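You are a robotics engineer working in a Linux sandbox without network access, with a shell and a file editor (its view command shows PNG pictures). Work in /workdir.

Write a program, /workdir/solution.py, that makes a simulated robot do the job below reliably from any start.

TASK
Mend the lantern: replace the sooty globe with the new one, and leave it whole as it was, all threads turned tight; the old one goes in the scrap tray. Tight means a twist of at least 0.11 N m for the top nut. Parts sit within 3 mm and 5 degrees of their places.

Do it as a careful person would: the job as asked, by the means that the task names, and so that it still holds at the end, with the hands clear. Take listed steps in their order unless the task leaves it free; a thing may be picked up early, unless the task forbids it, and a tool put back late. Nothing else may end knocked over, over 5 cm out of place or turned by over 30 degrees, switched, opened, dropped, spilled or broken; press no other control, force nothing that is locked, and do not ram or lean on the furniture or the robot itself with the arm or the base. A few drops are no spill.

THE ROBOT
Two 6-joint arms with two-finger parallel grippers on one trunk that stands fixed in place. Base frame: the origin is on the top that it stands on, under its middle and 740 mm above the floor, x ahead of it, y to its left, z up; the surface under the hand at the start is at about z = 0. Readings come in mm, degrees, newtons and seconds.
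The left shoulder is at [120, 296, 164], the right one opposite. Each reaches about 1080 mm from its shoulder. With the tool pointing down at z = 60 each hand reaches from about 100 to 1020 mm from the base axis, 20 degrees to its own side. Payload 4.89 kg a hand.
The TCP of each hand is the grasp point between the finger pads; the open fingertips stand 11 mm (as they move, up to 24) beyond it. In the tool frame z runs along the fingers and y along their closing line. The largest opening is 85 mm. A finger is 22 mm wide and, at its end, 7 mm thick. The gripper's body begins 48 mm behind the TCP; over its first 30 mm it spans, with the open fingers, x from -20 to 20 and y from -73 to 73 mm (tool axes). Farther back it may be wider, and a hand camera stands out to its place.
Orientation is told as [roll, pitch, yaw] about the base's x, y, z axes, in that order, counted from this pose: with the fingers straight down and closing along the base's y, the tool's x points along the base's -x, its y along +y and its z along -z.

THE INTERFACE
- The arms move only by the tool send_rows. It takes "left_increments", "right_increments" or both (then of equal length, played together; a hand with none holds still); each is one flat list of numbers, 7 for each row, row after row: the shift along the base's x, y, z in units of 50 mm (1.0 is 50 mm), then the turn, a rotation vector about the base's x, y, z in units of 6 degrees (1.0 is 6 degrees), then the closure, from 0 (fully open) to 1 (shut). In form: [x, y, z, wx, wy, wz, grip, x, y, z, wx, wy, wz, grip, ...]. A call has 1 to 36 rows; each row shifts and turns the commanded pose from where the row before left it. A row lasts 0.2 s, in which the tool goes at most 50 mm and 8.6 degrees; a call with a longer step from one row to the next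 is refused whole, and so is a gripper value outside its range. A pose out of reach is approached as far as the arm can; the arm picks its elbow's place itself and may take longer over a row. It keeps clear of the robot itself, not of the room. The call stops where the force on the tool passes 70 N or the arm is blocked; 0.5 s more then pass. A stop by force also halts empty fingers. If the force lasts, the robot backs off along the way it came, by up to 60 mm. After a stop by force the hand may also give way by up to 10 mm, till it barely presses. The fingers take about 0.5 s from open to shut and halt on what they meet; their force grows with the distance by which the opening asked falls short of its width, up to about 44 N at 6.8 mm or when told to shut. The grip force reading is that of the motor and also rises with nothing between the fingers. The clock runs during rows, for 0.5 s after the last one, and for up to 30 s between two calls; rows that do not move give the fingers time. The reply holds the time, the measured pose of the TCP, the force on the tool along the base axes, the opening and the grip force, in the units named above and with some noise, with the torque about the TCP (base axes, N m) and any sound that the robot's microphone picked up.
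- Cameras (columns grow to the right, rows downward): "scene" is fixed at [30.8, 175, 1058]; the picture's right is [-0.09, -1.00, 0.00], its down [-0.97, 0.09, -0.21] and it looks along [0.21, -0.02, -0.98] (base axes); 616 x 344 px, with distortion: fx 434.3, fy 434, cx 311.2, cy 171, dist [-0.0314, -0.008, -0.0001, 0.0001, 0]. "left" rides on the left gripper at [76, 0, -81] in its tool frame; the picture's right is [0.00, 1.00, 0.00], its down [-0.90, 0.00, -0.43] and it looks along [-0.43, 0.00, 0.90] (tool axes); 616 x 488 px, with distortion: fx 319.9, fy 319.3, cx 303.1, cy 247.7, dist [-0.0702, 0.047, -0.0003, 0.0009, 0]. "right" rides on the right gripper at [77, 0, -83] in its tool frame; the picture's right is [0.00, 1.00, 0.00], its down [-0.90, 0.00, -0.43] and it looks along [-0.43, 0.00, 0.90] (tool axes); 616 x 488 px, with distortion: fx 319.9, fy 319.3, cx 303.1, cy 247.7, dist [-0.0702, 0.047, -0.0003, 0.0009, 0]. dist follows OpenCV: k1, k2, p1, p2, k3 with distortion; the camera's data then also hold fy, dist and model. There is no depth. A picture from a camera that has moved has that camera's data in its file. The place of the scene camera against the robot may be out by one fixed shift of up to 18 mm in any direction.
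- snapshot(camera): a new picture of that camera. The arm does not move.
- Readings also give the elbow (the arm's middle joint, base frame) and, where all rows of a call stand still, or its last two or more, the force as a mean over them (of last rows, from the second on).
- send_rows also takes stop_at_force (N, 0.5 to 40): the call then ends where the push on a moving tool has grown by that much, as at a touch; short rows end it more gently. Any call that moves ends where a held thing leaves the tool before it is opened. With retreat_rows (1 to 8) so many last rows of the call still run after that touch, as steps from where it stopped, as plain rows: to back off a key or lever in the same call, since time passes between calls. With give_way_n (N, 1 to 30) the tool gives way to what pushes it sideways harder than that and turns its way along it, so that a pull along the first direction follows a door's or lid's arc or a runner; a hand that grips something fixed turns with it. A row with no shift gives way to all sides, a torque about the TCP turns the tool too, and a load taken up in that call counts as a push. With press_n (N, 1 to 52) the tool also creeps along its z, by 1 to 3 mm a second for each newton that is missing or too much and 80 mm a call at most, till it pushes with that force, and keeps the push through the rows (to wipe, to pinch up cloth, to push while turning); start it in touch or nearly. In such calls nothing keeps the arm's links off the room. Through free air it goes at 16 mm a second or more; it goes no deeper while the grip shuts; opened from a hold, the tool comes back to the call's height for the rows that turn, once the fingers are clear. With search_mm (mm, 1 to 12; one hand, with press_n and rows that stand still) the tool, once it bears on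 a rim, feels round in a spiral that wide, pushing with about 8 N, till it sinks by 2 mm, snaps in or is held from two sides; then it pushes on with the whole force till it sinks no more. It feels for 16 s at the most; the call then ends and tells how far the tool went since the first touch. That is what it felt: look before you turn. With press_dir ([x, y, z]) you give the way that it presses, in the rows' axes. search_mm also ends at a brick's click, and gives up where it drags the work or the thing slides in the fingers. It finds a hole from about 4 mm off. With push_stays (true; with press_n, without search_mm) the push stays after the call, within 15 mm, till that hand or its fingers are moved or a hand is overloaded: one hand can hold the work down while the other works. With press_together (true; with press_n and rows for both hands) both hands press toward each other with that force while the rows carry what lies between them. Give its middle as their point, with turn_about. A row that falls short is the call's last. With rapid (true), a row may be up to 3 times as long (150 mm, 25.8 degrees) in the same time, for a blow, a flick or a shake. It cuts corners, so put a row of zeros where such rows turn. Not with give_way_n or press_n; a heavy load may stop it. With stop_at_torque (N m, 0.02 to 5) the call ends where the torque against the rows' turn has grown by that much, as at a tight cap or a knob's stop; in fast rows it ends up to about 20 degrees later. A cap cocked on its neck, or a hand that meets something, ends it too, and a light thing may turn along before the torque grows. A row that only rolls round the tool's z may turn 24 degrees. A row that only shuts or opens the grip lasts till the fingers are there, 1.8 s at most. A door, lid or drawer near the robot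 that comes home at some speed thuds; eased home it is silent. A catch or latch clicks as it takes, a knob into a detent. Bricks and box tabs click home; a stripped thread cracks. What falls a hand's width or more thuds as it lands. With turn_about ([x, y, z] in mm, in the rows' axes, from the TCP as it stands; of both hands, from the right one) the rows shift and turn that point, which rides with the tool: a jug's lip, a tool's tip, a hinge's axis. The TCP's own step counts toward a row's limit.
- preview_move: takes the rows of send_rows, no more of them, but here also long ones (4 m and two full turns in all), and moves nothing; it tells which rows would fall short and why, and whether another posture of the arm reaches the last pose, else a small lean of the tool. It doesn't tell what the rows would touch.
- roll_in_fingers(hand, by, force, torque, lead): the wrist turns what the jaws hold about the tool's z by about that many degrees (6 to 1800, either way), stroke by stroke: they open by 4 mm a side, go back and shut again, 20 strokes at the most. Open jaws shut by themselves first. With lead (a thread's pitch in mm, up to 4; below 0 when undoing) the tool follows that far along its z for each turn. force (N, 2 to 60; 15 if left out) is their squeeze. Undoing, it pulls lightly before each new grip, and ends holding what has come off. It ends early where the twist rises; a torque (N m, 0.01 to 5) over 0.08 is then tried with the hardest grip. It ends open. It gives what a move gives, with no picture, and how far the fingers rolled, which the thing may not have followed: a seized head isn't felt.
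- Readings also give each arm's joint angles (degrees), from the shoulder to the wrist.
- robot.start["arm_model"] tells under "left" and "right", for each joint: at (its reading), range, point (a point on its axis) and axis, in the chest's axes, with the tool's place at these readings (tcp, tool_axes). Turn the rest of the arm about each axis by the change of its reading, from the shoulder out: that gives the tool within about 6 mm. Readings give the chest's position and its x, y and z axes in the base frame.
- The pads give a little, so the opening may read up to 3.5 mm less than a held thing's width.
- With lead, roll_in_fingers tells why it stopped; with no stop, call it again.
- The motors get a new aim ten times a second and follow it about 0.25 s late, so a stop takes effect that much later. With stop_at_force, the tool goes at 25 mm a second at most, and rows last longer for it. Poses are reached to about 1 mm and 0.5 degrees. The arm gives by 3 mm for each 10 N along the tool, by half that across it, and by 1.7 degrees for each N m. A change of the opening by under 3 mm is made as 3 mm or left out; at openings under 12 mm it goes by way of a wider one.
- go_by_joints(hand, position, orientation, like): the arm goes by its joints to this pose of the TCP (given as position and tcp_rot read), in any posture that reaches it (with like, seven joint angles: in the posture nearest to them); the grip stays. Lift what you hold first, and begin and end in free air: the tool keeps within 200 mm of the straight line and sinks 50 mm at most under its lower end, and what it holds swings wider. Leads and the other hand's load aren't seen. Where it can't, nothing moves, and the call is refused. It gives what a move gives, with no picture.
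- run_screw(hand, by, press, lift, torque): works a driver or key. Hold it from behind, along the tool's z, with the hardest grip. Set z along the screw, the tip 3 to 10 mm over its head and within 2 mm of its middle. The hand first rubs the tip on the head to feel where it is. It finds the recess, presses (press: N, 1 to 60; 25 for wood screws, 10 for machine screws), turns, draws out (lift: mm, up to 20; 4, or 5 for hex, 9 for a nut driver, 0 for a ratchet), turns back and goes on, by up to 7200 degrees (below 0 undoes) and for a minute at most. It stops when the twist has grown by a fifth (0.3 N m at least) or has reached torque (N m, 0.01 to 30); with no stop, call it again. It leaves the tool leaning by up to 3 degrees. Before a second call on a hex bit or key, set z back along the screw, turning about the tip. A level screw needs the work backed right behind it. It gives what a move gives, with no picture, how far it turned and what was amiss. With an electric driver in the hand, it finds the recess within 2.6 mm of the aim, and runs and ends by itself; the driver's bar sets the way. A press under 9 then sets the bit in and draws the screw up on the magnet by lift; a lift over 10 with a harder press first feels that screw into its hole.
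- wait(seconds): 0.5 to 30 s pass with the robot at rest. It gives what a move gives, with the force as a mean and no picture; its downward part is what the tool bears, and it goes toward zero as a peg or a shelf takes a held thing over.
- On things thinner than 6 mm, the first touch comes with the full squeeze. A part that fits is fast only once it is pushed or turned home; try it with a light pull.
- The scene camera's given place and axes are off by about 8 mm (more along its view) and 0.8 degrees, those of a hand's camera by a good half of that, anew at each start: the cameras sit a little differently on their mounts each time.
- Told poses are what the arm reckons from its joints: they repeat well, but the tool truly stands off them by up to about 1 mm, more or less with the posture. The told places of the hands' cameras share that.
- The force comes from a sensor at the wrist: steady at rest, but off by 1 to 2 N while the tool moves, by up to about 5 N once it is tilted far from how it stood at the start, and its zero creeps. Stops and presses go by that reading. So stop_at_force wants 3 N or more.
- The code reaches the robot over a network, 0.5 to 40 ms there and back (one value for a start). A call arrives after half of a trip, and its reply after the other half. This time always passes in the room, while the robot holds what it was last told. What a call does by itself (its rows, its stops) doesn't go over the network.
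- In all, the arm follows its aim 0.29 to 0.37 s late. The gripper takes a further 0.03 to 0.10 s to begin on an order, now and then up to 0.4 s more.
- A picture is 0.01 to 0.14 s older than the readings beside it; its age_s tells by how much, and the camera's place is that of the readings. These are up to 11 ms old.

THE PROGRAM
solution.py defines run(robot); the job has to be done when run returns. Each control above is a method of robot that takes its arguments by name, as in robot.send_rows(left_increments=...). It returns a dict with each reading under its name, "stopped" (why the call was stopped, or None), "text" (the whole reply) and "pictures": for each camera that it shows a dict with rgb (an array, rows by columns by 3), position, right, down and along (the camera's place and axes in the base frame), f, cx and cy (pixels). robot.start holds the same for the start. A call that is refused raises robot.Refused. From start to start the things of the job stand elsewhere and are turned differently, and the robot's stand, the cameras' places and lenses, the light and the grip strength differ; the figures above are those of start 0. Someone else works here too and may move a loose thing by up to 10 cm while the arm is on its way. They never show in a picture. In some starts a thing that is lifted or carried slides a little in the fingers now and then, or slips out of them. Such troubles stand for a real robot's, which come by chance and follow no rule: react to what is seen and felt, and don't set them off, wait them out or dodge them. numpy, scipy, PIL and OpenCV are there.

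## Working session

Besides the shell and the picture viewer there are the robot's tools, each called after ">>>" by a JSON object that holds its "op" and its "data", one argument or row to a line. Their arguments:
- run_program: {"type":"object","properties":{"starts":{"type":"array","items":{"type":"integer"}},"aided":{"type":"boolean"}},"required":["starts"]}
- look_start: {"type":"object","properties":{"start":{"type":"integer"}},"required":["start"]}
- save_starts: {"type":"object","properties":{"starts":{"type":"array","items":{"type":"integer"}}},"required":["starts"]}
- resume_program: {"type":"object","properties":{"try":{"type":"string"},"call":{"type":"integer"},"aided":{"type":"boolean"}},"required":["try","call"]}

Start 0 reads:
time: 0.0
left_position: [441.1, 455.2, 376.7]
left_tcp_rot: [0.0, 0.0, 0.0]
left_force: [-0.1, 0.2, -0.2]
left_ft_torque: [-0.02, -0.02, 0.0]
left_finger_gap: 85.1
left_finger_force: 0.0
left_joint angles: [-25.8, -17.9, 0.0, 100.5, 82.7, 90.0, -25.8]
left_elbow: [-53.9, 356.9, 569.0]
right_position: [384.9, 54.7, 397.6]
right_tcp_rot: [0.0, 0.0, 0.1]
right_force: [0.0, 0.0, 0.2]
right_ft_torque: [0.0, 0.0, -0.01]
right_finger_gap: 85.1
right_finger_force: 0.1
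right_joint angles: [42.1, 9.7, 0.0, 72.0, 81.7, 90.0, 42.1]
right_elbow: [108.0, -366.9, 583.1]
chest position: [0.1, -0.0, 164.2]
chest axes: [[1.0, 0.0, 0.0], [0.0, 1.0, 0.0], [0.0, 0.0, 1.0]]
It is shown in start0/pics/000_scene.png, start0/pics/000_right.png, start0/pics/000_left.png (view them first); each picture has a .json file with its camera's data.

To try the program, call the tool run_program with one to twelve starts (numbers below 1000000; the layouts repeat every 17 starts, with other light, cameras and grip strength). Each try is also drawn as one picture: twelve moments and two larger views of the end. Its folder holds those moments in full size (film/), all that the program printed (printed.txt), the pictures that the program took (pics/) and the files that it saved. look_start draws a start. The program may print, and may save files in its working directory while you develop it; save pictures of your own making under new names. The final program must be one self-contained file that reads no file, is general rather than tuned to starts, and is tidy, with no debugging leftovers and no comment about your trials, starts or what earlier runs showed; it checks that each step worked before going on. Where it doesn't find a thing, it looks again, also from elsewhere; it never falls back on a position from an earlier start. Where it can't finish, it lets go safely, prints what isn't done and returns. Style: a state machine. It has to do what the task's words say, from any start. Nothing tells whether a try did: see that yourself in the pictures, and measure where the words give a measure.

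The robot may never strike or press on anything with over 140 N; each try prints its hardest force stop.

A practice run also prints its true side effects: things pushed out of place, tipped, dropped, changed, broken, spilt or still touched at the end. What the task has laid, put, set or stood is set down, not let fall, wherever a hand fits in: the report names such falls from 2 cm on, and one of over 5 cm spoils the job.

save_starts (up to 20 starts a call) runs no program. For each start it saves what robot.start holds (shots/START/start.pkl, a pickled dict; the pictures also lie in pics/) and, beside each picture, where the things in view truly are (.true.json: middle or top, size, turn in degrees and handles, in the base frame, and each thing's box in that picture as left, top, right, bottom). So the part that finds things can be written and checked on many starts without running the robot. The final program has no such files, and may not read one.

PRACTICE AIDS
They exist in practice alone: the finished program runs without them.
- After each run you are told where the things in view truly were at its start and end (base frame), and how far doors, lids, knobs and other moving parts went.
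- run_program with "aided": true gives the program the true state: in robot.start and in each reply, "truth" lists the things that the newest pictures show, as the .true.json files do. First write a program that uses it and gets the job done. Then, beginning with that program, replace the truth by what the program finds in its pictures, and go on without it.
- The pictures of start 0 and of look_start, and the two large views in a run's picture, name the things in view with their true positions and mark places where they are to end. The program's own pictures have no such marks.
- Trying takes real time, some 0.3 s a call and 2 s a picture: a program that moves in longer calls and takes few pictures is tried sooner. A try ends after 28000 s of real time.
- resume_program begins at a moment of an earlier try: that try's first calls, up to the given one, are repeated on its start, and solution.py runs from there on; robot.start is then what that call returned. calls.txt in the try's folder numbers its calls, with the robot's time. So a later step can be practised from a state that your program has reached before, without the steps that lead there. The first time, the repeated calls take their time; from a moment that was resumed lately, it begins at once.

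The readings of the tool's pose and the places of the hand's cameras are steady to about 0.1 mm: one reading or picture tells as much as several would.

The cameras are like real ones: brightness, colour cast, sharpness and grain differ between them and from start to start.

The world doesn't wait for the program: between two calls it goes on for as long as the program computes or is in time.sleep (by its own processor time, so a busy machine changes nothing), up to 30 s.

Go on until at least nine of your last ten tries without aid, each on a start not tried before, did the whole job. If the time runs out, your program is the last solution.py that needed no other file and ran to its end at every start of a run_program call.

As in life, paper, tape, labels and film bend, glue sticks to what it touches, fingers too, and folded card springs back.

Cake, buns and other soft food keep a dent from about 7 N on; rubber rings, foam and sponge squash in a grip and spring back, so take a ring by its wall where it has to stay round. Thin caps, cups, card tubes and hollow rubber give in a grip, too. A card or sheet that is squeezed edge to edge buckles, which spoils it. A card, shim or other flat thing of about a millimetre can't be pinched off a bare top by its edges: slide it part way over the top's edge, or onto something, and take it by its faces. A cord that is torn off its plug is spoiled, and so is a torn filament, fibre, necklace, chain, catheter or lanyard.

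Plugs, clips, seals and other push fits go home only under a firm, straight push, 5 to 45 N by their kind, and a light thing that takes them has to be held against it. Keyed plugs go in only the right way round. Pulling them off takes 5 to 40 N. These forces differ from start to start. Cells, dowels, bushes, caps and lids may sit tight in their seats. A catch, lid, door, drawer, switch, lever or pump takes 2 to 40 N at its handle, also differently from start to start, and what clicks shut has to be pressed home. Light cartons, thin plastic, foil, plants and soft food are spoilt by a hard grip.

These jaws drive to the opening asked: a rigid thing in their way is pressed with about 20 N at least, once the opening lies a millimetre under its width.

```bash
cd /workdir && ls -laR . | head -50 && cat start0/pics/*.json && nproc && free -g && python3 -c "import cv2, scipy, numpy; print(cv2.__version__, scipy.__version__, numpy.__version__)"
```

```text
.:
total 16
drwxr-xr-x  4 agent agent 4096 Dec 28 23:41 .
drwxr-xr-x 22 root  root  4096 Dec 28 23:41 ..
drwxr-xr-x  2 agent agent 4096 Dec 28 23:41 pics
drwxr-xr-x  3 agent agent 4096 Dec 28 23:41 start0

./pics:
total 8
drwxr-xr-x 2 agent agent 4096 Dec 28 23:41 .
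drwxr-xr-x 4 agent agent 4096 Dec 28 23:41 ..

./start0:
total 12
drwxr-xr-x 3 agent agent 4096 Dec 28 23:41 .
drwxr-xr-x 4 agent agent 4096 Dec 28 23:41 ..
drwxr-xr-x 2 agent agent 4096 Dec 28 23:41 pics

./start0/pics:
total 1012
drwxr-xr-x 2 agent agent   4096 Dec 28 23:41 .
drwxr-xr-x 3 agent agent   4096 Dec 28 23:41 ..
-rw-r--r-- 1 agent agent    271 Jan  1  1970 000_left.json
-rw-r--r-- 1 agent agent 362508 Jan  1  1970 000_left.png
-rw-r--r-- 1 agent agent    270 Jan  1  1970 000_right.json
-rw-r--r-- 1 agent agent 352474 Jan  1  1970 000_right.png
-rw-r--r-- 1 agent agent    274 Jan  1  1970 000_scene.json
-rw-r--r-- 1 agent agent 294894 Jan  1  1970 000_scene.png
{"position": [366.2, 455.8, 457.5], "right": [0.0001, 1.0, -0.0004], "down": [0.9031, 0.0001, 0.4295], "along": [0.4295, -0.0004, -0.9031], "f": 319.9, "cx": 303.1, "cy": 247.7, "fy": 319.3, "dist": [-0.0702, 0.047, -0.0003, 0.0009, 0], "model": "radial", "age_s": 0.018}{"position": [307.6, 54.7, 480.7], "right": [-0.0019, 1.0, -0.0004], "down": [0.9031, 0.0019, 0.4295], "along": [0.4295, 0.0005, -0.9031], "f": 319.9, "cx": 303.1, "cy": 247.7, "fy": 319.3, "dist": [-0.0702, 0.047, -0.0003, 0.0009, 0], "model": "radial", "age_s": 0.013}{"position": [30.8, 175.0, 1058.0], "right": [-0.091, -0.9959, 0.0], "down": [-0.9729, 0.0889, -0.2136], "along": [0.2127, -0.0194, -0.9769], "f": 434.3, "cx": 311.2, "cy": 171.0, "fy": 434.0, "dist": [-0.0314, -0.008, -0.0001, 0.0001, 0], "model": "radial", "age_s": 0.055}2
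               total        used        free      shared  buff/cache   available
Mem:               3           0           3           0           0           3
Swap:              0           0           0
4.12.0 1.16.1 2.3.5
```

View /workdir/start0/pics/000_scene.png

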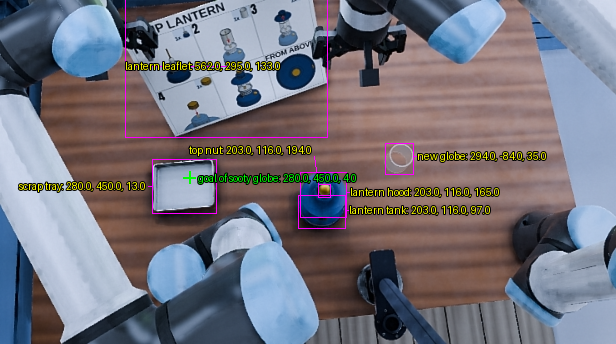

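View /workdir/start0/pics/000_right.png

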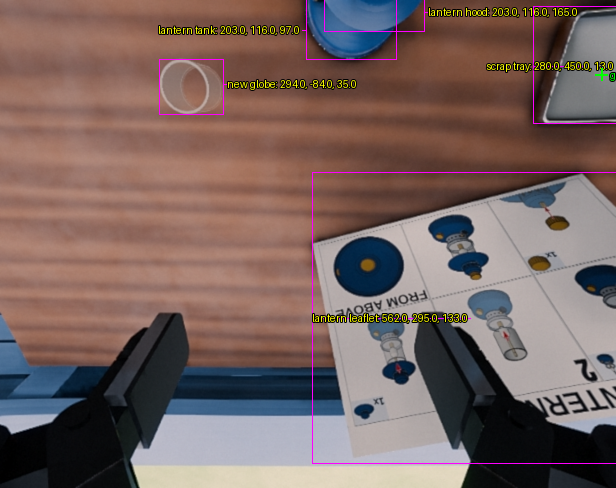

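View /workdir/start0/pics/000_left.png

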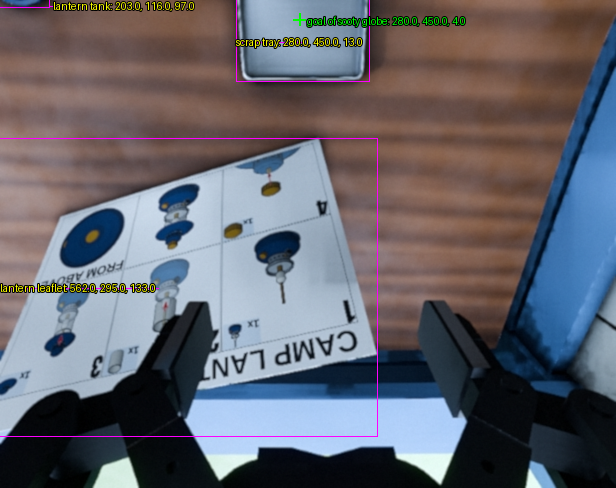

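>>> {"op": "save_starts", "data": {
  "starts": [0,1,2,3,4,5,6,7,8,9,10,11,12,13,14,15,16]
}}

```text
shots/0: start.pkl, pics/000_scene.true.json, pics/000_right.true.json, pics/000_left.true.json
shots/1: start.pkl, pics/000_scene.true.json, pics/000_right.true.json, pics/000_left.true.json
shots/2: start.pkl, pics/000_scene.true.json, pics/000_right.true.json, pics/000_left.true.json
shots/3: start.pkl, pics/000_scene.true.json, pics/000_right.true.json, pics/000_left.true.json
shots/4: start.pkl, pics/000_scene.true.json, pics/000_right.true.json, pics/000_left.true.json
shots/5: start.pkl, pics/000_scene.true.json, pics/000_right.true.json, pics/000_left.true.json
shots/6: start.pkl, pics/000_scene.true.json, pics/000_right.true.json, pics/000_left.true.json
shots/7: start.pkl, pics/000_scene.true.json, pics/000_right.true.json, pics/000_left.true.json
shots/8: start.pkl, pics/000_scene.true.json, pics/000_right.true.json, pics/000_left.true.json
shots/9: start.pkl, pics/000_scene.true.json, pics/000_right.true.json, pics/000_left.true.json
shots/10: start.pkl, pics/000_scene.true.json, pics/000_right.true.json, pics/000_left.true.json
shots/11: start.pkl, pics/000_scene.true.json, pics/000_right.true.json, pics/000_left.true.json
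shots/12: start.pkl, pics/000_scene.true.json, pics/000_right.true.json, pics/000_left.true.json
shots/13: start.pkl, pics/000_scene.true.json, pics/000_right.true.json, pics/000_left.true.json
shots/14: start.pkl, pics/000_scene.true.json, pics/000_right.true.json, pics/000_left.true.json
shots/15: start.pkl, pics/000_scene.true.json, pics/000_right.true.json, pics/000_left.true.json
shots/16: start.pkl, pics/000_scene.true.json, pics/000_right.true.json, pics/000_left.true.json
```

```bash
cd /workdir && ls shots/0 shots/0/pics && cat shots/0/pics/000_scene.true.json; echo; python3 -c "
import pickle,json
d=pickle.load(open('shots/0/start.pkl','rb'))
for k,v in d.items():
    if k=='pictures':
        for c,p in v.items(): print(c,{a:(b if a!='rgb' else b.shape) for a,b in p.items()})
    else: print(k,':',v)
"
```

```text
shots/0:
pics
start.pkl

shots/0/pics:
000_left.json
000_left.png
000_left.true.json
000_right.json
000_right.png
000_right.true.json
000_scene.json
000_scene.png
000_scene.true.json
{"time_s": 0.0, "things": [{"name": "lantern tank", "centre": [203.0, 116.0, 97.0], "size": [116.0, 116.0, 194.0], "yaw": -94.0, "tilt": 0, "foot_top_z": [0.0, 194.0], "box": [298, 195, 345, 228]}, {"name": "new globe", "centre": [294.0, -84.0, 35.0], "size": [58.0, 58.0, 70.0], "yaw": -116.0, "tilt": 0, "foot_top_z": [0.0, 70.0], "box": [385, 143, 413, 174]}, {"name": "lantern hood", "centre": [203.0, 116.0, 165.0], "size": [102.0, 102.0, 39.0], "yaw": -94.0, "tilt": 0, "foot_top_z": [145.0, 184.0], "box": [300, 172, 346, 217]}, {"name": "top nut", "centre": [203.0, 116.0, 194.0], "size": [25.0, 25.0, 20.0], "yaw": -94.0, "tilt": 0, "foot_top_z": [184.0, 204.0], "box": [318, 184, 330, 197]}, {"name": "scrap tray", "top": [280.0, 450.0, 4.0], "size": [140.0, 110.0], "yaw":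 -90.0}, {"name": "lantern leaflet", "centre": [562.0, 295.0, 133.0], "size": [420.0, 193.0, 265.0], "yaw": -74.0, "tilt": 0, "foot_top_z": [0.0, 265.0], "box": [125, -8, 327, 137]}, {"name": "scrap tray", "centre": [280.0, 450.0, 13.0], "size": [150.0, 120.0, 25.0], "yaw": -90.0, "tilt": 0, "foot_top_z": [0.0, 25.0], "box": [152, 159, 216, 213]}]}
stopped : None
text : time: 0.0
left_position: [441.1, 455.2, 376.7]
left_tcp_rot: [0.0, 0.0, 0.0]
left_force: [-0.1, 0.2, -0.2]
left_ft_torque: [-0.02, -0.02, 0.0]
left_finger_gap: 85.1
left_finger_force: 0.0
left_joint angles: [-25.8, -17.9, 0.0, 100.5, 82.7, 90.0, -25.8]
left_elbow: [-53.9, 356.9, 569.0]
right_position: [384.9, 54.7, 397.6]
right_tcp_rot: [0.0, 0.0, 0.1]
right_force: [0.0, 0.0, 0.2]
right_ft_torque: [0.0, 0.0, -0.01]
right_finger_gap: 85.1
right_finger_force: 0.1
right_joint angles: [42.1, 9.7, 0.0, 72.0, 81.7, 90.0, 42.1]
right_elbow: [108.0, -366.9, 583.1]
chest position: [0.1, -0.0, 164.2]
chest axes: [[1.0, 0.0, 0.0], [0.0, 1.0, 0.0], [0.0, 0.0, 1.0]]
time : 0.0
left_position : [441.1, 455.2, 376.7]
left_tcp_rot : [0.0, 0.0, 0.0]
left_force : [-0.1, 0.2, -0.2]
left_ft_torque : [-0.02, -0.02, 0.0]
left_finger_gap : 85.1
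left_finger_force : 0.0
left_joint angles : [-25.8, -17.9, 0.0, 100.5, 82.7, 90.0, -25.8]
left_elbow : [-53.9, 356.9, 569.0]
right_position : [384.9, 54.7, 397.6]
right_tcp_rot : [0.0, 0.0, 0.1]
right_force : [0.0, 0.0, 0.2]
right_ft_torque : [0.0, 0.0, -0.01]
right_finger_gap : 85.1
right_finger_force : 0.1
right_joint angles : [42.1, 9.7, 0.0, 72.0, 81.7, 90.0, 42.1]
right_elbow : [108.0, -366.9, 583.1]
chest position : [0.1, -0.0, 164.2]
chest axes : [[1.0, 0.0, 0.0], [0.0, 1.0, 0.0], [0.0, 0.0, 1.0]]
scene {'position': array([  30.8,  175. , 1058. ]), 'right': array([-0.091 , -0.9959,  0.    ]), 'down': array([-0.9729,  0.0889, -0.2136]), 'along': array([ 0.2127, -0.0194, -0.9769]), 'f': 434.3, 'cx': 311.2, 'cy': 171.0, 'fy': 434.0, 'dist': array([-0.0314, -0.008 , -0.0001,  0.0001,  0.    ]), 'model': 'radial', 'age_s': 0.055, 'rgb': (344, 616, 3)}
right {'position': array([307.6,  54.7, 480.7]), 'right': array([-1.9e-03,  1.0e+00, -4.0e-04]), 'down': array([0.9031, 0.0019, 0.4295]), 'along': array([ 4.295e-01,  5.000e-04, -9.031e-01]), 'f': 319.9, 'cx': 303.1, 'cy': 247.7, 'fy': 319.3, 'dist': array([-0.0702,  0.047 , -0.0003,  0.0009,  0.    ]), 'model': 'radial', 'age_s': 0.013, 'rgb': (488, 616, 3)}
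left {'position': array([366.2, 455.8, 457.5]), 'right': array([ 1.e-04,  1.e+00, -4.e-04]), 'down': array([9.031e-01, 1.000e-04, 4.295e-01]), 'along': array([ 4.295e-01, -4.000e-04, -9.031e-01]), 'f': 319.9, 'cx': 303.1, 'cy': 247.7, 'fy': 319.3, 'dist': array([-0.0702,  0.047 , -0.0003,  0.0009,  0.    ]), 'model': 'radial', 'age_s': 0.018, 'rgb': (488, 616, 3)}
arm_model : {'left': {'at': [-25.75, -17.86, 0.01, 100.49, 82.65, 89.98, -25.76], 'range': [[-170.0, 170.0], [-95.0, 112.0], [0.0, 0.0], [2.0, 164.0], [-66.0, 273.0], [-170.0, 170.0], [-175.0, 175.0]], 'point': [[60.0, 420.0, 0.0], [120.0, 295.7, 0.0], [120.0, 295.7, 0.0], [-54.4, 357.1, 404.5], [295.8, 526.0, 454.8], [351.0, 411.6, 454.8], [441.1, 455.0, 354.9]], 'axis': [[0.0, 0.0, -1.0], [-0.4345, 0.9007, 0.0], [0.0, 0.0, 0.0], [-0.4345, 0.9007, 0.0], [0.4345, -0.9007, 0.0], [0.9007, 0.4345, 0.0003], [-0.0004, 0.0001, 1.0]], 'slides': [False, False, False, False, False, False, False], 'tcp': [441.1, 455.0, 212.8], 'tool_axes': [[-1.0, 0.0002, -0.0004], [0.0002, 1.0, -0.0001], [0.0004, -0.0001, -1.0]]}, 'right': {'at': [42.15, 9.68, 0.0, 72.0, 81.7, 90.04, 42.07], 'range': [[-170.0, 170.0], [-95.0, 112.0], [0.0, 0.0], [2.0, 164.0], [-66.0, 273.0], [-170.0, 170.0], [-175.0, 175.0]], 'point': [[60.0, -420.0, 0.0], [-32.6, -317.7, 0.0], [-32.6, -317.7, 0.0], [108.3, -366.9, 419.0], [395.8, -106.6, 475.7], [310.6, -12.4, 475.7], [384.8, 54.6, 375.7]], 'axis': [[0.0, 0.0, 1.0], [-0.671, 0.7414, 0.0], [0.0, 0.0, 0.0], [-0.671, 0.7414, 0.0], [0.671, -0.7414, 0.0], [-0.7414, -0.671, -0.0004], [0.0008, -0.0003, -1.0]], 'slides': [False, False, False, False, False, False, False], 'tcp': [385.0, 54.6, 233.7], 'tool_axes': [[-1.0, -0.0013, -0.0008], [-0.0013, 1.0, -0.0003], [0.0008, -0.0003, -1.0]]}}
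```

```bash
cd /workdir && cat > tabulate.py <<'E'
import pickle,json,numpy as np,cv2
from PIL import Image
ims=[]
for s in range(17):
    d=pickle.load(open(f'shots/{s}/start.pkl','rb'))
    th={}
    for c in ['scene','left','right']:
        for t in json.load(open(f'shots/{s}/pics/000_{c}.true.json'))['things']:
            if 'centre' in t: th[t['name']]=t
    print('---',s,'L',d['left_position'],d['left_tcp_rot'],'R',d['right_position'],d['right_tcp_rot'], 'cam',d['pictures']['scene']['position'], d['chest position'])
    for n,t in th.items(): print('   ',n,t['centre'],t['size'],t['yaw'],t['foot_top_z'])
    ims.append(d['pictures']['scene']['rgb'])
ims.append(np.zeros_like(ims[0]))
print([i.shape for i in ims])
for k in range(3):
    g=np.vstack([np.hstack(ims[k*6+2*j:k*6+2*j+2]) for j in range(3)])
    Image.fromarray(g).save(f'pics/scenes{k}.png')
E
python3 tabulate.py
```

```text
--- 0 L [441.1, 455.2, 376.7] [0.0, 0.0, 0.0] R [384.9, 54.7, 397.6] [0.0, 0.0, 0.1] cam [  30.8  175.  1058. ] [0.1, -0.0, 164.2]
    lantern tank [203.0, 116.0, 97.0] [116.0, 116.0, 194.0] -94.0 [0.0, 194.0]
    new globe [294.0, -84.0, 35.0] [58.0, 58.0, 70.0] -116.0 [0.0, 70.0]
    lantern hood [203.0, 116.0, 165.0] [102.0, 102.0, 39.0] -94.0 [145.0, 184.0]
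    top nut [203.0, 116.0, 194.0] [25.0, 25.0, 20.0] -94.0 [184.0, 204.0]
    lantern leaflet [562.0, 295.0, 133.0] [420.0, 193.0, 265.0] -74.0 [0.0, 265.0]
    scrap tray [280.0, 450.0, 13.0] [150.0, 120.0, 25.0] -90.0 [0.0, 25.0]
--- 1 L [526.1, 307.5, 403.1] [0.0, -0.1, 0.1] R [526.9, -193.2, 390.2] [0.0, 0.0, 0.0] cam [-771.3 -816.9 1211.6] [-0.0, 0.1, 164.0]
    lantern tank [205.0, 12.0, 97.0] [116.0, 116.0, 194.0] -112.0 [0.0, 194.0]
    new globe [341.0, -254.0, 35.0] [58.0, 58.0, 70.0] -153.0 [0.0, 70.0]
    lantern hood [205.0, 12.0, 165.0] [102.0, 102.0, 39.0] -112.0 [145.0, 184.0]
    top nut [205.0, 12.0, 194.0] [25.0, 25.0, 20.0] -112.0 [184.0, 204.0]
    sooty globe [205.0, 12.0, 119.0] [58.0, 58.0, 70.0] -112.0 [84.0, 154.0]
    lantern leaflet [582.0, 356.0, 133.0] [420.0, 193.0, 265.0] -91.0 [0.0, 265.0]
--- 2 L [466.7, 86.4, 390.7] [0.0, 0.0, 0.0] R [535.7, -394.9, 412.0] [-0.1, 0.0, -0.2] cam [-153.1 -707.1  701.1] [-0.1, -0.1, 164.0]
    lantern tank [299.0, -58.0, 97.0] [116.0, 116.0, 194.0] -126.0 [0.0, 194.0]
    new globe [228.0, -249.0, 35.0] [58.0, 58.0, 70.0] 33.0 [0.0, 70.0]
    lantern hood [299.0, -58.0, 165.0] [102.0, 102.0, 39.0] -126.0 [145.0, 184.0]
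    top nut [299.0, -58.0, 194.0] [25.0, 25.0, 20.0] -126.0 [184.0, 204.0]
    sooty globe [299.0, -58.0, 119.0] [58.0, 58.0, 70.0] -126.0 [84.0, 154.0]
    lantern leaflet [629.0, 155.0, 133.0] [420.0, 193.0, 265.0] -89.0 [0.0, 265.0]
--- 3 L [421.0, 462.8, 358.9] [0.0, 0.0, 0.0] R [388.2, 11.9, 370.9] [0.1, 0.0, 0.0] cam [-293.9 -354.9  669.3] [-0.0, -0.0, 164.2]
    lantern tank [161.0, 127.0, 97.0] [116.0, 116.0, 194.0] -91.0 [0.0, 194.0]
    new globe [204.0, -34.0, 35.0] [58.0, 58.0, 70.0] 99.0 [0.0, 70.0]
    lantern hood [161.0, 127.0, 165.0] [102.0, 102.0, 39.0] -91.0 [145.0, 184.0]
    top nut [161.0, 127.0, 194.0] [25.0, 25.0, 20.0] -91.0 [184.0, 204.0]
    sooty globe [161.0, 127.0, 119.0] [58.0, 58.0, 70.0] -91.0 [84.0, 154.0]
    lantern leaflet [619.0, 384.0, 133.0] [420.0, 193.0, 265.0] -106.0 [0.0, 265.0]
    scrap tray [280.0, 450.0, 13.0] [150.0, 120.0, 25.0] -90.0 [0.0, 25.0]
--- 4 L [484.5, 603.9, 415.6] [-0.1, 0.1, 0.0] R [387.2, 29.0, 384.3] [0.0, 0.0, 0.0] cam [-577.6 -248.5  827.1] [0.2, -0.0, 163.8]
    lantern tank [223.0, 199.0, 97.0] [116.0, 116.0, 194.0] -165.0 [0.0, 194.0]
    new globe [141.0, 48.0, 35.0] [58.0, 58.0, 70.0] 125.0 [0.0, 70.0]
    lantern hood [223.0, 199.0, 165.0] [102.0, 102.0, 39.0] -165.0 [145.0, 184.0]
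    top nut [223.0, 199.0, 194.0] [25.0, 25.0, 20.0] -165.0 [184.0, 204.0]
    sooty globe [223.0, 199.0, 119.0] [58.0, 58.0, 70.0] -165.0 [84.0, 154.0]
    lantern leaflet [623.0, 162.0, 133.0] [420.0, 193.0, 265.0] -117.0 [0.0, 265.0]
--- 5 L [484.3, 513.1, 379.8] [0.0, 0.0, 0.0] R [382.5, 67.6, 439.6] [0.0, 0.0, 0.0] cam [-86.2  18.  818.7] [0.0, -0.1, 164.1]
    lantern tank [337.0, 168.0, 97.0] [116.0, 116.0, 194.0] -169.0 [0.0, 194.0]
    new globe [164.0, 102.0, 35.0] [58.0, 58.0, 70.0] -106.0 [0.0, 70.0]
    lantern hood [337.0, 168.0, 165.0] [102.0, 102.0, 39.0] -169.0 [145.0, 184.0]
    top nut [337.0, 168.0, 194.0] [25.0, 25.0, 20.0] -169.0 [184.0, 204.0]
    sooty globe [337.0, 168.0, 119.0] [58.0, 58.0, 70.0] -169.0 [84.0, 154.0]
    scrap tray [445.0, 403.0, 13.0] [150.0, 120.0, 25.0] -135.0 [0.0, 25.0]
--- 6 L [491.7, 270.3, 446.7] [0.0, -0.1, 0.0] R [382.6, -64.9, 459.0] [0.1, 0.0, 0.0] cam [-830.9  145.8 1470.6] [-0.1, -0.0, 164.0]
    lantern tank [177.0, 13.0, 97.0] [116.0, 116.0, 194.0] -163.0 [0.0, 194.0]
    new globe [110.0, -125.0, 35.0] [58.0, 58.0, 70.0] -75.0 [0.0, 70.0]
    lantern hood [177.0, 13.0, 165.0] [102.0, 102.0, 39.0] -163.0 [145.0, 184.0]
    top nut [177.0, 13.0, 194.0] [25.0, 25.0, 20.0] -163.0 [184.0, 204.0]
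    sooty globe [177.0, 13.0, 119.0] [58.0, 58.0, 70.0] -163.0 [84.0, 154.0]
    lantern leaflet [590.0, 75.0, 133.0] [420.0, 193.0, 265.0] -144.0 [0.0, 265.0]
--- 7 L [452.8, 601.1, 359.6] [0.0, 0.0, -0.1] R [512.6, -281.3, 359.2] [0.0, 0.1, 0.1] cam [-290.3   38.   960.6] [-0.2, -0.1, 163.9]
    lantern tank [40.0, 153.0, 97.0] [116.0, 116.0, 194.0] -113.0 [0.0, 194.0]
    new globe [251.0, 69.0, 35.0] [58.0, 58.0, 70.0] -57.0 [0.0, 70.0]
    lantern hood [40.0, 153.0, 165.0] [102.0, 102.0, 39.0] -113.0 [145.0, 184.0]
    top nut [40.0, 153.0, 194.0] [25.0, 25.0, 20.0] -113.0 [184.0, 204.0]
    lantern leaflet [554.0, 64.0, 133.0] [420.0, 193.0, 265.0] -127.0 [0.0, 265.0]
--- 8 L [482.0, 522.2, 415.2] [0.0, -0.1, 0.0] R [474.5, 14.2, 411.3] [0.0, 0.0, 0.0] cam [-88.2  16.9 817. ] [0.1, -0.0, 164.1]
    lantern tank [216.0, 108.0, 97.0] [116.0, 116.0, 194.0] -68.0 [0.0, 194.0]
    new globe [99.0, -43.0, 35.0] [58.0, 58.0, 70.0] 29.0 [0.0, 70.0]
    lantern hood [216.0, 108.0, 165.0] [102.0, 102.0, 39.0] -68.0 [145.0, 184.0]
    top nut [216.0, 108.0, 194.0] [25.0, 25.0, 20.0] -68.0 [184.0, 204.0]
    lantern leaflet [572.0, 24.0, 133.0] [420.0, 193.0, 265.0] -148.0 [0.0, 265.0]
--- 9 L [361.2, 539.4, 401.6] [0.0, 0.0, 0.0] R [387.8, 21.6, 430.5] [0.1, 0.1, 0.1] cam [-92.7  37.5 819.6] [0.1, -0.1, 164.0]
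    lantern tank [230.0, 111.0, 97.0] [116.0, 116.0, 194.0] -146.0 [0.0, 194.0]
    new globe [103.0, 162.0, 35.0] [58.0, 58.0, 70.0] 62.0 [0.0, 70.0]
    lantern hood [230.0, 111.0, 165.0] [102.0, 102.0, 39.0] -146.0 [145.0, 184.0]
    top nut [230.0, 111.0, 194.0] [25.0, 25.0, 20.0] -146.0 [184.0, 204.0]
    scrap tray [445.0, 403.0, 13.0] [150.0, 120.0, 25.0] -135.0 [0.0, 25.0]
--- 10 L [464.4, 98.4, 359.4] [0.0, 0.0, 0.0] R [500.3, -253.6, 419.4] [0.1, -0.1, -0.1] cam [-83.1  -7.8 819.9] [-0.1, 0.1, 163.9]
    lantern tank [131.0, -15.0, 97.0] [116.0, 116.0, 194.0] -95.0 [0.0, 194.0]
    new globe [199.0, -178.0, 35.0] [58.0, 58.0, 70.0] -23.0 [0.0, 70.0]
    lantern hood [131.0, -15.0, 165.0] [102.0, 102.0, 39.0] -95.0 [145.0, 184.0]
    top nut [131.0, -15.0, 194.0] [25.0, 25.0, 20.0] -95.0 [184.0, 204.0]
    lantern leaflet [517.0, 388.0, 133.0] [420.0, 193.0, 265.0] -100.0 [0.0, 265.0]
    scrap tray [191.0, 146.0, 13.0] [150.0, 120.0, 25.0] 7.0 [0.0, 25.0]
--- 11 L [481.2, 381.7, 447.6] [0.0, 0.0, 0.0] R [468.9, -73.4, 458.6] [0.0, -0.1, 0.0] cam [-91.8  25.1 816.1] [0.1, 0.0, 164.1]
    lantern tank [273.0, 1.0, 97.0] [116.0, 116.0, 194.0] -154.0 [0.0, 194.0]
    new globe [102.0, 90.0, 35.0] [58.0, 58.0, 70.0] 52.0 [0.0, 70.0]
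    lantern hood [273.0, 1.0, 165.0] [102.0, 102.0, 39.0] -154.0 [145.0, 184.0]
    top nut [273.0, 1.0, 194.0] [25.0, 25.0, 20.0] -154.0 [184.0, 204.0]
    lantern leaflet [650.0, 211.0, 133.0] [420.0, 193.0, 265.0] -149.0 [0.0, 265.0]
--- 12 L [386.4, 537.1, 360.0] [0.0, 0.0, 0.0] R [383.8, 57.4, 364.2] [0.0, 0.1, 0.0] cam [-86.2  14.6 818.1] [-0.1, -0.2, 164.0]
    lantern tank [206.0, 155.0, 97.0] [116.0, 116.0, 194.0] -168.0 [0.0, 194.0]
    new globe [181.0, -94.0, 35.0] [58.0, 58.0, 70.0] 16.0 [0.0, 70.0]
    lantern hood [206.0, 155.0, 165.0] [102.0, 102.0, 39.0] -168.0 [145.0, 184.0]
    top nut [206.0, 155.0, 194.0] [25.0, 25.0, 20.0] -168.0 [184.0, 204.0]
    scrap tray [445.0, 403.0, 13.0] [150.0, 120.0, 25.0] -135.0 [0.0, 25.0]
--- 13 L [434.7, 664.8, 459.8] [0.1, 0.0, -0.1] R [470.4, 66.5, 418.4] [-0.1, -0.1, -0.1] cam [-310.7   38.4  807.2] [0.0, -0.2, 163.9]
    lantern tank [287.0, 135.0, 97.0] [116.0, 116.0, 194.0] -73.0 [0.0, 194.0]
    new globe [49.0, 114.0, 35.0] [58.0, 58.0, 70.0] -126.0 [0.0, 70.0]
    lantern hood [287.0, 135.0, 165.0] [102.0, 102.0, 39.0] -73.0 [145.0, 184.0]
    top nut [287.0, 135.0, 194.0] [25.0, 25.0, 20.0] -73.0 [184.0, 204.0]
    sooty globe [287.0, 135.0, 119.0] [58.0, 58.0, 70.0] -73.0 [84.0, 154.0]
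    lantern leaflet [679.0, 149.0, 133.0] [420.0, 193.0, 265.0] -134.0 [0.0, 265.0]
--- 14 L [550.2, 411.1, 395.0] [0.0, 0.0, 0.0] R [382.7, -66.3, 450.1] [0.0, 0.1, -0.1] cam [-90.9   8.8 814. ] [-0.1, 0.1, 164.1]
    lantern tank [207.0, 47.0, 97.0] [116.0, 116.0, 194.0] -109.0 [0.0, 194.0]
    new globe [295.0, -127.0, 35.0] [58.0, 58.0, 70.0] 3.0 [0.0, 70.0]
    lantern hood [207.0, 47.0, 165.0] [102.0, 102.0, 39.0] -109.0 [145.0, 184.0]
    top nut [207.0, 47.0, 194.0] [25.0, 25.0, 20.0] -109.0 [184.0, 204.0]
    lantern leaflet [562.0, 404.0, 133.0] [420.0, 193.0, 265.0] -91.0 [0.0, 265.0]
--- 15 L [506.0, 387.0, 438.8] [0.0, 0.0, 0.1] R [465.3, -94.2, 405.6] [0.0, 0.0, 0.0] cam [-3.0000e-01  5.3420e+02  1.3183e+03] [-0.2, -0.1, 163.9]
    lantern tank [193.0, 47.0, 97.0] [116.0, 116.0, 194.0] -146.0 [0.0, 194.0]
    new globe [73.0, -87.0, 35.0] [58.0, 58.0, 70.0] 46.0 [0.0, 70.0]
    lantern hood [193.0, 47.0, 165.0] [102.0, 102.0, 39.0] -146.0 [145.0, 184.0]
    top nut [193.0, 47.0, 194.0] [25.0, 25.0, 20.0] -146.0 [184.0, 204.0]
    lantern leaflet [547.0, 22.0, 133.0] [420.0, 193.0, 265.0] -152.0 [0.0, 265.0]
--- 16 L [516.7, 218.8, 357.8] [0.0, 0.0, 0.0] R [539.8, -152.6, 370.9] [0.0, 0.1, 0.0] cam [-92.4  19.2 814.4] [0.0, -0.1, 163.9]
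    lantern tank [249.0, -3.0, 97.0] [116.0, 116.0, 194.0] -67.0 [0.0, 194.0]
    new globe [140.0, -173.0, 35.0] [58.0, 58.0, 70.0] -132.0 [0.0, 70.0]
    lantern hood [249.0, -3.0, 165.0] [102.0, 102.0, 39.0] -67.0 [145.0, 184.0]
    top nut [249.0, -3.0, 194.0] [25.0, 25.0, 20.0] -67.0 [184.0, 204.0]
    lantern leaflet [670.0, 185.0, 133.0] [420.0, 193.0, 265.0] -137.0 [0.0, 265.0]
    scrap tray [375.0, 332.0, 13.0] [150.0, 120.0, 25.0] -135.0 [0.0, 25.0]
[(344, 616, 3), (344, 616, 3), (344, 616, 3), (344, 616, 3), (344, 616, 3), (344, 616, 3), (344, 616, 3), (344, 616, 3), (344, 616, 3), (344, 616, 3), (344, 616, 3), (344, 616, 3), (344, 616, 3), (344, 616, 3), (344, 616, 3), (344, 616, 3), (344, 616, 3), (344, 616, 3)]
```

View /workdir/pics/scenes0.png

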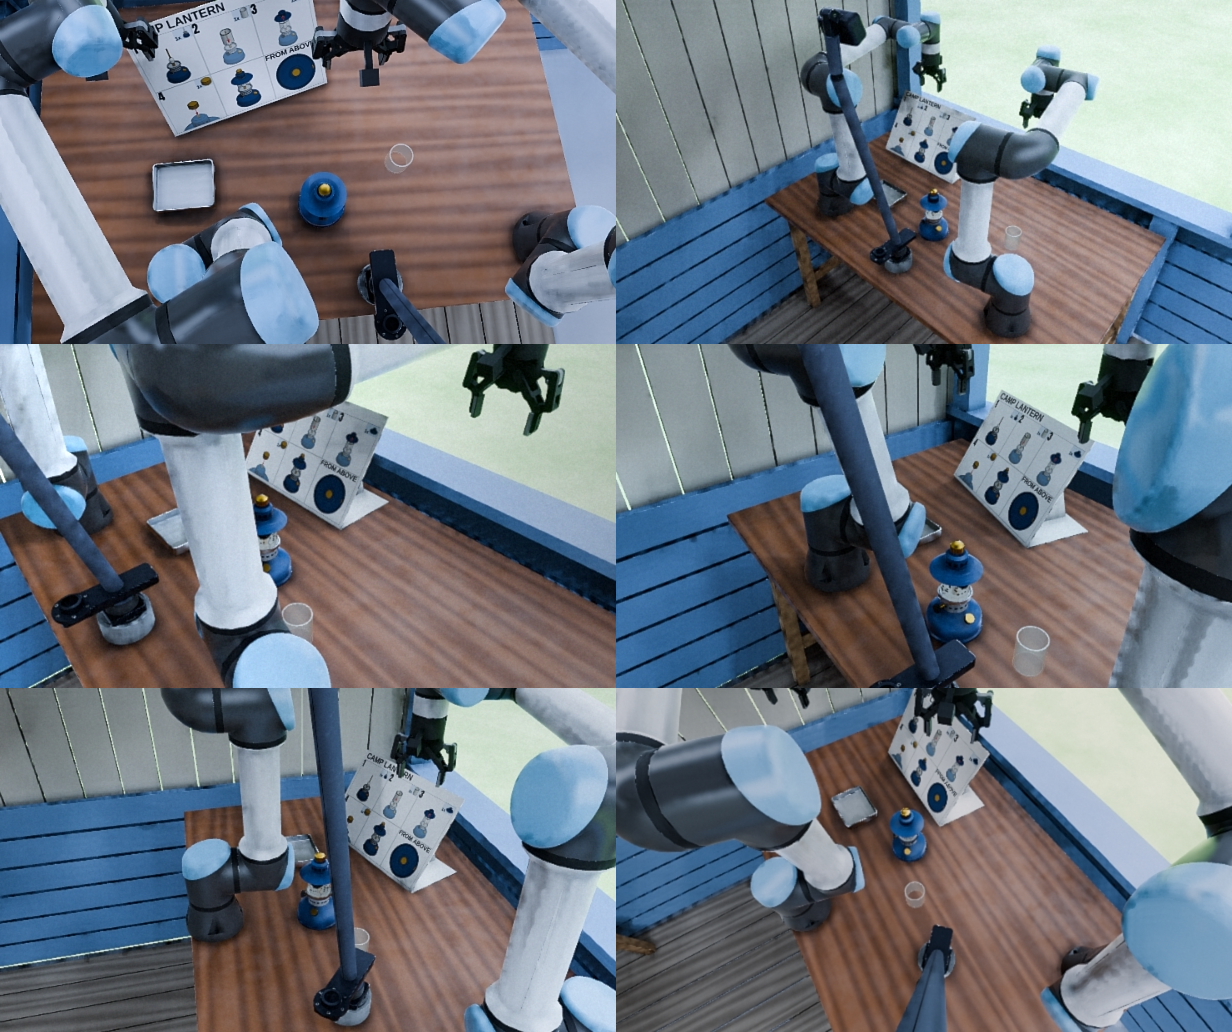

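View /workdir/pics/scenes1.png

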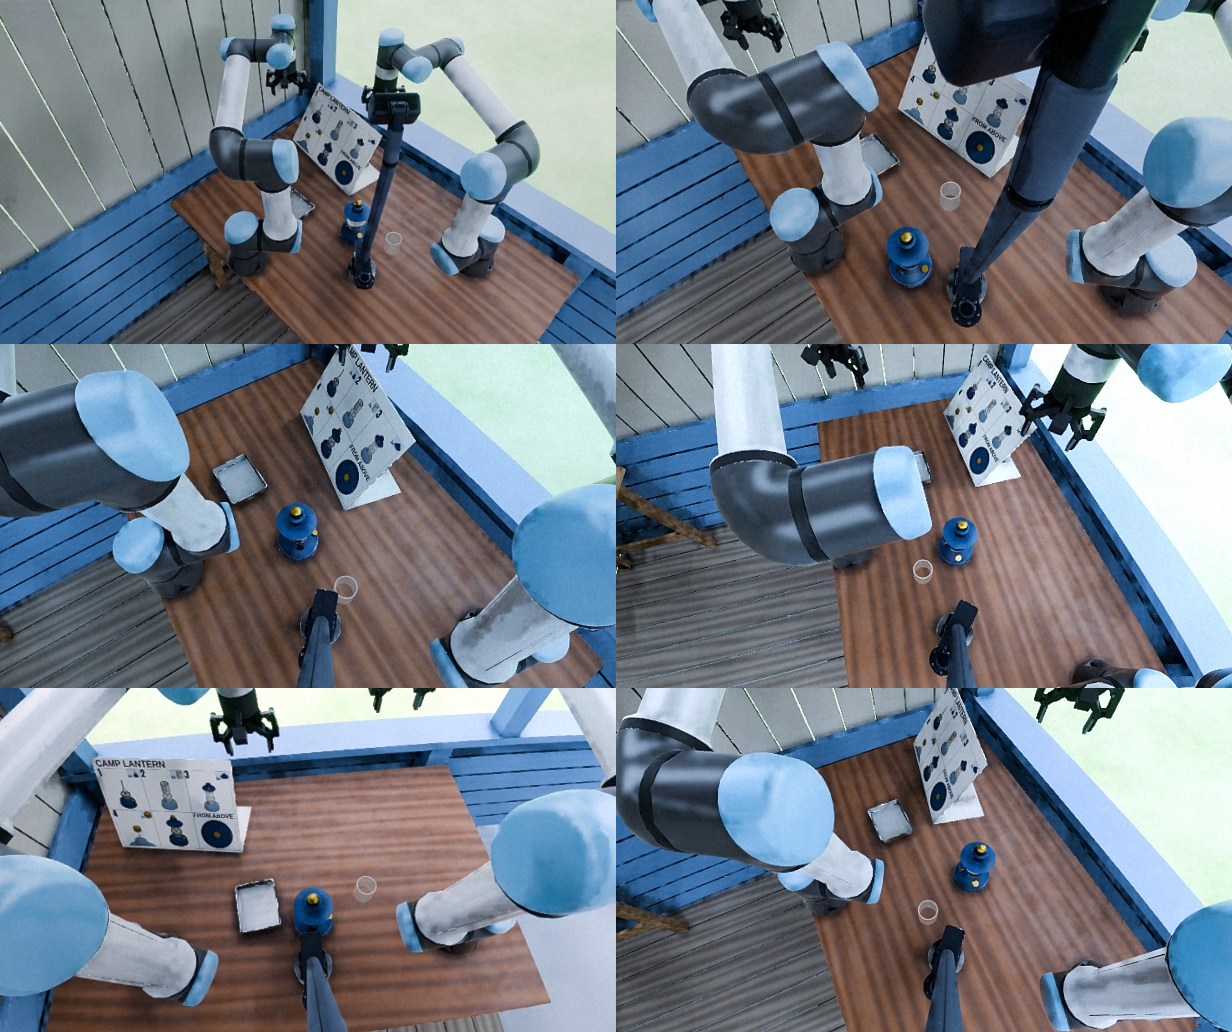

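View /workdir/pics/scenes2.png

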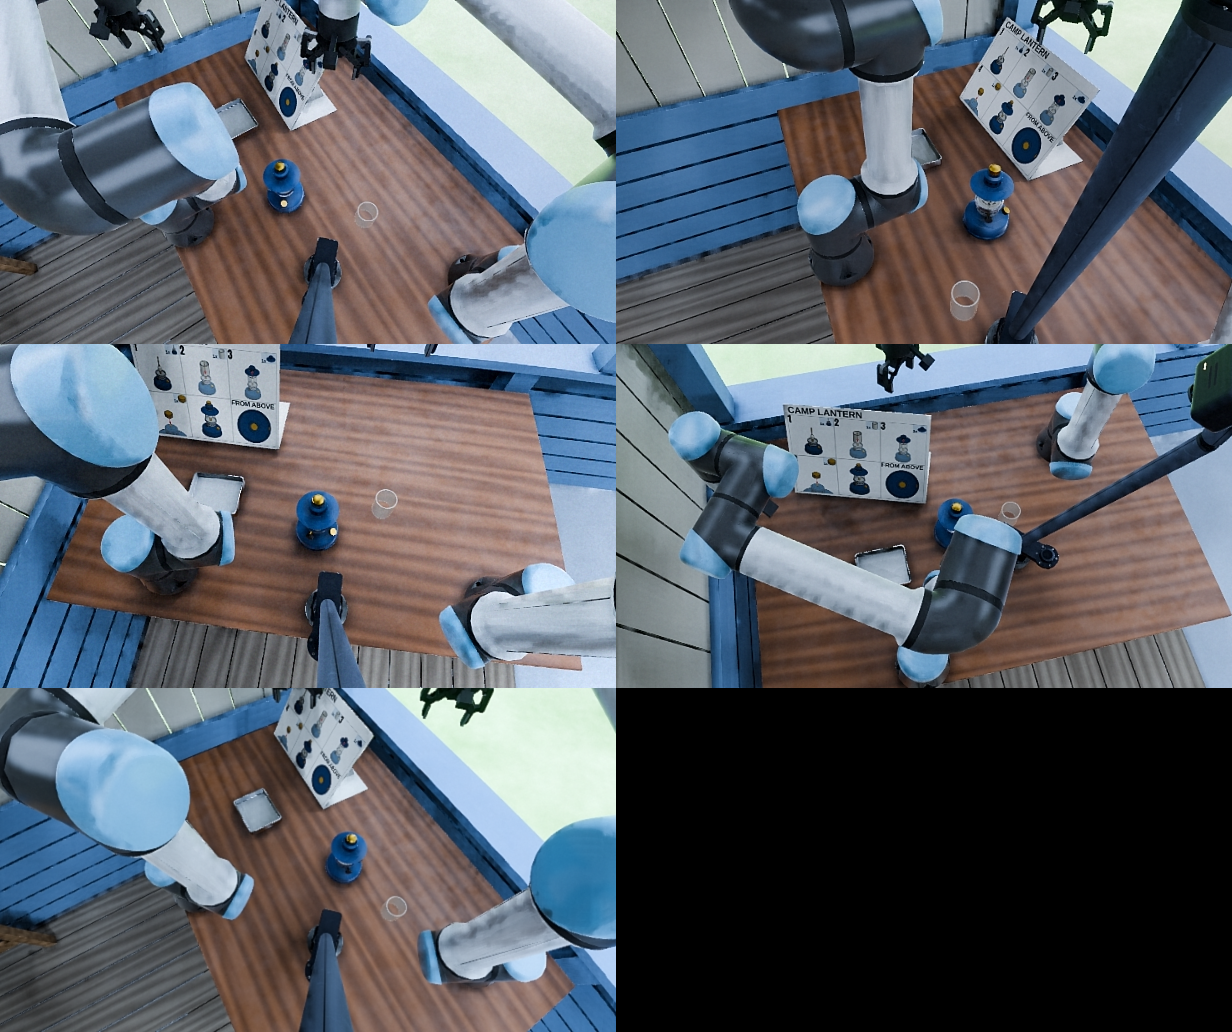

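```bash
cd /workdir && cat > tab2.py <<'E'
import pickle,json,numpy as np,cv2
from PIL import Image
ims=[]
for s in range(17):
    d=pickle.load(open(f'shots/{s}/start.pkl','rb'))
    for c in ['left','right']:
        ims.append(cv2.resize(d['pictures'][c]['rgb'],None,fx=.42,fy=.42,interpolation=cv2.INTER_AREA))
    p=d['pictures']
    print(s,[ (c,p[c]['f'],p[c]['cx'],p[c]['cy'],p[c]['dist'][:2].tolist()) for c in p], d['left_joint angles'], d['right_joint angles'], d['arm_model']['left']['point'][0], d['arm_model']['right']['point'][0])
ims+= [np.zeros_like(ims[0])]*2
g=np.vstack([np.hstack(ims[6*j:6*j+6]) for j in range(6)])
Image.fromarray(g).save(f'pics/hands.png')
E
python3 tab2.py
```

```text
0 [('scene', 434.3, 311.2, 171.0, [-0.0314, -0.008]), ('right', 319.9, 303.1, 247.7, [-0.0702, 0.047]), ('left', 319.9, 303.1, 247.7, [-0.0702, 0.047])] [-25.8, -17.9, 0.0, 100.5, 82.7, 90.0, -25.8] [42.1, 9.7, 0.0, 72.0, 81.7, 90.0, 42.1] [60.0, 420.0, 0.0] [60.0, -420.0, 0.0]
1 [('scene', 455.2, 311.2, 171.0, [-0.0314, -0.008]), ('right', 319.9, 303.1, 247.7, [-0.0702, 0.047]), ('left', 319.9, 303.1, 247.7, [-0.0702, 0.047])] [-2.6, -3.8, 0.0, 85.4, 81.8, 90.0, -2.6] [11.0, 1.6, 0.0, 82.0, 83.6, 90.0, 11.0] [60.0, 420.0, 0.0] [60.0, -420.0, 0.0]
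2 [('scene', 455.2, 311.2, 171.0, [-0.0314, -0.008]), ('right', 319.9, 303.1, 247.7, [-0.0702, 0.047]), ('left', 319.9, 303.1, 247.7, [-0.0702, 0.047])] [24.6, 2.6, 0.0, 81.0, 83.6, 90.0, 24.6] [-13.3, -4.0, 0.0, 84.3, 80.4, 90.1, -13.1] [60.0, 420.0, 0.0] [60.0, -420.0, 0.0]
3 [('scene', 453.9, 311.2, 171.0, [-0.0314, -0.008]), ('right', 319.9, 303.1, 247.7, [-0.0702, 0.047]), ('left', 319.9, 303.1, 247.7, [-0.0702, 0.047])] [-28.4, -21.0, 0.0, 105.1, 84.1, 90.0, -28.4] [38.4, 4.6, 0.0, 81.7, 86.4, 90.0, 38.5] [60.0, 420.0, 0.0] [60.0, -420.0, 0.0]
4 [('scene', 455.2, 311.2, 171.0, [-0.0314, -0.008]), ('right', 319.9, 303.1, 247.7, [-0.0702, 0.047]), ('left', 319.9, 303.1, 247.7, [-0.0702, 0.047])] [-40.3, -5.7, 0.0, 85.3, 79.5, 90.0, -40.2] [39.9, 6.6, 0.0, 77.5, 84.1, 90.0, 39.9] [60.0, 420.0, 0.0] [60.0, -420.0, 0.0]
5 [('scene', 281.0, 311.2, 171.0, [-0.0314, -0.008]), ('right', 319.9, 303.1, 247.7, [-0.0702, 0.047]), ('left', 319.9, 303.1, 247.7, [-0.0702, 0.047])] [-30.3, -10.3, 0.0, 94.5, 84.2, 90.0, -30.3] [43.2, 12.3, 0.0, 62.6, 74.9, 90.0, 43.2] [60.0, 420.0, 0.0] [60.0, -420.0, 0.0]
6 [('scene', 455.2, 311.2, 171.0, [-0.0314, -0.008]), ('right', 319.9, 303.1, 247.7, [-0.0702, 0.047]), ('left', 319.9, 303.1, 247.7, [-0.0702, 0.047])] [2.1, -5.7, 0.0, 80.7, 75.1, 90.0, 2.1] [31.5, -2.1, 0.0, 75.4, 73.4, 90.0, 31.5] [60.0, 420.0, 0.0] [60.0, -420.0, 0.0]
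7 [('scene', 372.8, 311.2, 171.0, [-0.0314, -0.008]), ('right', 319.9, 303.1, 247.7, [-0.0702, 0.047]), ('left', 319.9, 303.1, 247.7, [-0.0702, 0.047])] [-42.8, -10.9, 0.0, 97.9, 87.1, 90.0, -42.9] [0.6, -5.0, 0.0, 93.0, 87.9, 90.0, 0.6] [60.0, 420.0, 0.0] [60.0, -420.0, 0.0]
8 [('scene', 307.9, 311.2, 171.0, [-0.0314, -0.008]), ('right', 319.9, 303.1, 247.7, [-0.0702, 0.047]), ('left', 319.9, 303.1, 247.7, [-0.0702, 0.047])] [-31.6, -9.8, 0.0, 88.9, 79.1, 90.0, -31.6] [33.4, 13.7, 0.0, 65.1, 78.8, 90.0, 33.4] [60.0, 420.0, 0.0] [60.0, -420.0, 0.0]
9 [('scene', 257.8, 311.2, 171.0, [-0.0314, -0.008]), ('right', 319.9, 303.1, 247.7, [-0.0702, 0.047]), ('left', 319.9, 303.1, 247.7, [-0.0702, 0.047])] [-46.1, -25.8, 0.0, 101.4, 75.7, 90.0, -46.1] [39.2, 6.8, 0.0, 70.4, 77.3, 89.9, 39.2] [60.0, 420.0, 0.0] [60.0, -420.0, 0.0]
10 [('scene', 279.8, 311.2, 171.0, [-0.0314, -0.008]), ('right', 319.9, 303.1, 247.7, [-0.0702, 0.047]), ('left', 319.9, 303.1, 247.7, [-0.0702, 0.047])] [23.5, 1.0, 0.0, 87.2, 88.1, 90.0, 23.5] [4.2, -4.6, 0.0, 83.8, 79.3, 90.0, 4.2] [60.0, 420.0, 0.0] [60.0, -420.0, 0.0]
11 [('scene', 265.6, 311.2, 171.0, [-0.0314, -0.008]), ('right', 319.9, 303.1, 247.7, [-0.0702, 0.047]), ('left', 319.9, 303.1, 247.7, [-0.0702, 0.047])] [-13.3, -10.3, 0.0, 84.3, 74.1, 90.0, -13.3] [25.8, 5.9, 0.0, 67.2, 73.2, 90.0, 25.8] [60.0, 420.0, 0.0] [60.0, -420.0, 0.0]
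12 [('scene', 282.8, 311.2, 171.0, [-0.0314, -0.008]), ('right', 319.9, 303.1, 247.7, [-0.0702, 0.047]), ('left', 319.9, 303.1, 247.7, [-0.0702, 0.047])] [-42.4, -23.5, 0.0, 106.4, 82.9, 90.0, -42.4] [42.4, 9.5, 0.0, 77.1, 86.5, 90.0, 42.4] [60.0, 420.0, 0.0] [60.0, -420.0, 0.0]
13 [('scene', 392.8, 311.2, 171.0, [-0.0314, -0.008]), ('right', 319.9, 303.1, 247.7, [-0.0702, 0.047]), ('left', 319.9, 303.1, 247.7, [-0.0702, 0.047])] [-50.5, -6.5, 0.0, 79.3, 72.9, 90.1, -50.6] [37.7, 19.5, 0.0, 56.3, 75.9, 90.1, 37.8] [60.0, 420.0, 0.0] [60.0, -420.0, 0.0]
14 [('scene', 309.8, 311.2, 171.0, [-0.0314, -0.008]), ('right', 319.9, 303.1, 247.7, [-0.0702, 0.047]), ('left', 319.9, 303.1, 247.7, [-0.0702, 0.047])] [-14.8, -2.3, 0.0, 85.2, 82.9, 90.0, -14.8] [31.3, -2.5, 0.0, 77.2, 74.6, 89.9, 31.4] [60.0, 420.0, 0.0] [60.0, -420.0, 0.0]
15 [('scene', 455.2, 311.2, 171.0, [-0.0314, -0.008]), ('right', 319.9, 303.1, 247.7, [-0.0702, 0.047]), ('left', 319.9, 303.1, 247.7, [-0.0702, 0.047])] [-13.2, -7.3, 0.0, 83.2, 76.0, 90.0, -13.2] [23.9, 2.0, 0.0, 79.4, 81.4, 90.0, 23.9] [60.0, 420.0, 0.0] [60.0, -420.0, 0.0]
16 [('scene', 272.4, 311.2, 171.0, [-0.0314, -0.008]), ('right', 319.9, 303.1, 247.7, [-0.0702, 0.047]), ('left', 319.9, 303.1, 247.7, [-0.0702, 0.047])] [8.2, -1.5, 0.0, 89.9, 88.3, 90.0, 8.2] [15.0, 5.6, 0.0, 80.6, 86.2, 90.0, 15.0] [60.0, 420.0, 0.0] [60.0, -420.0, 0.0]
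```

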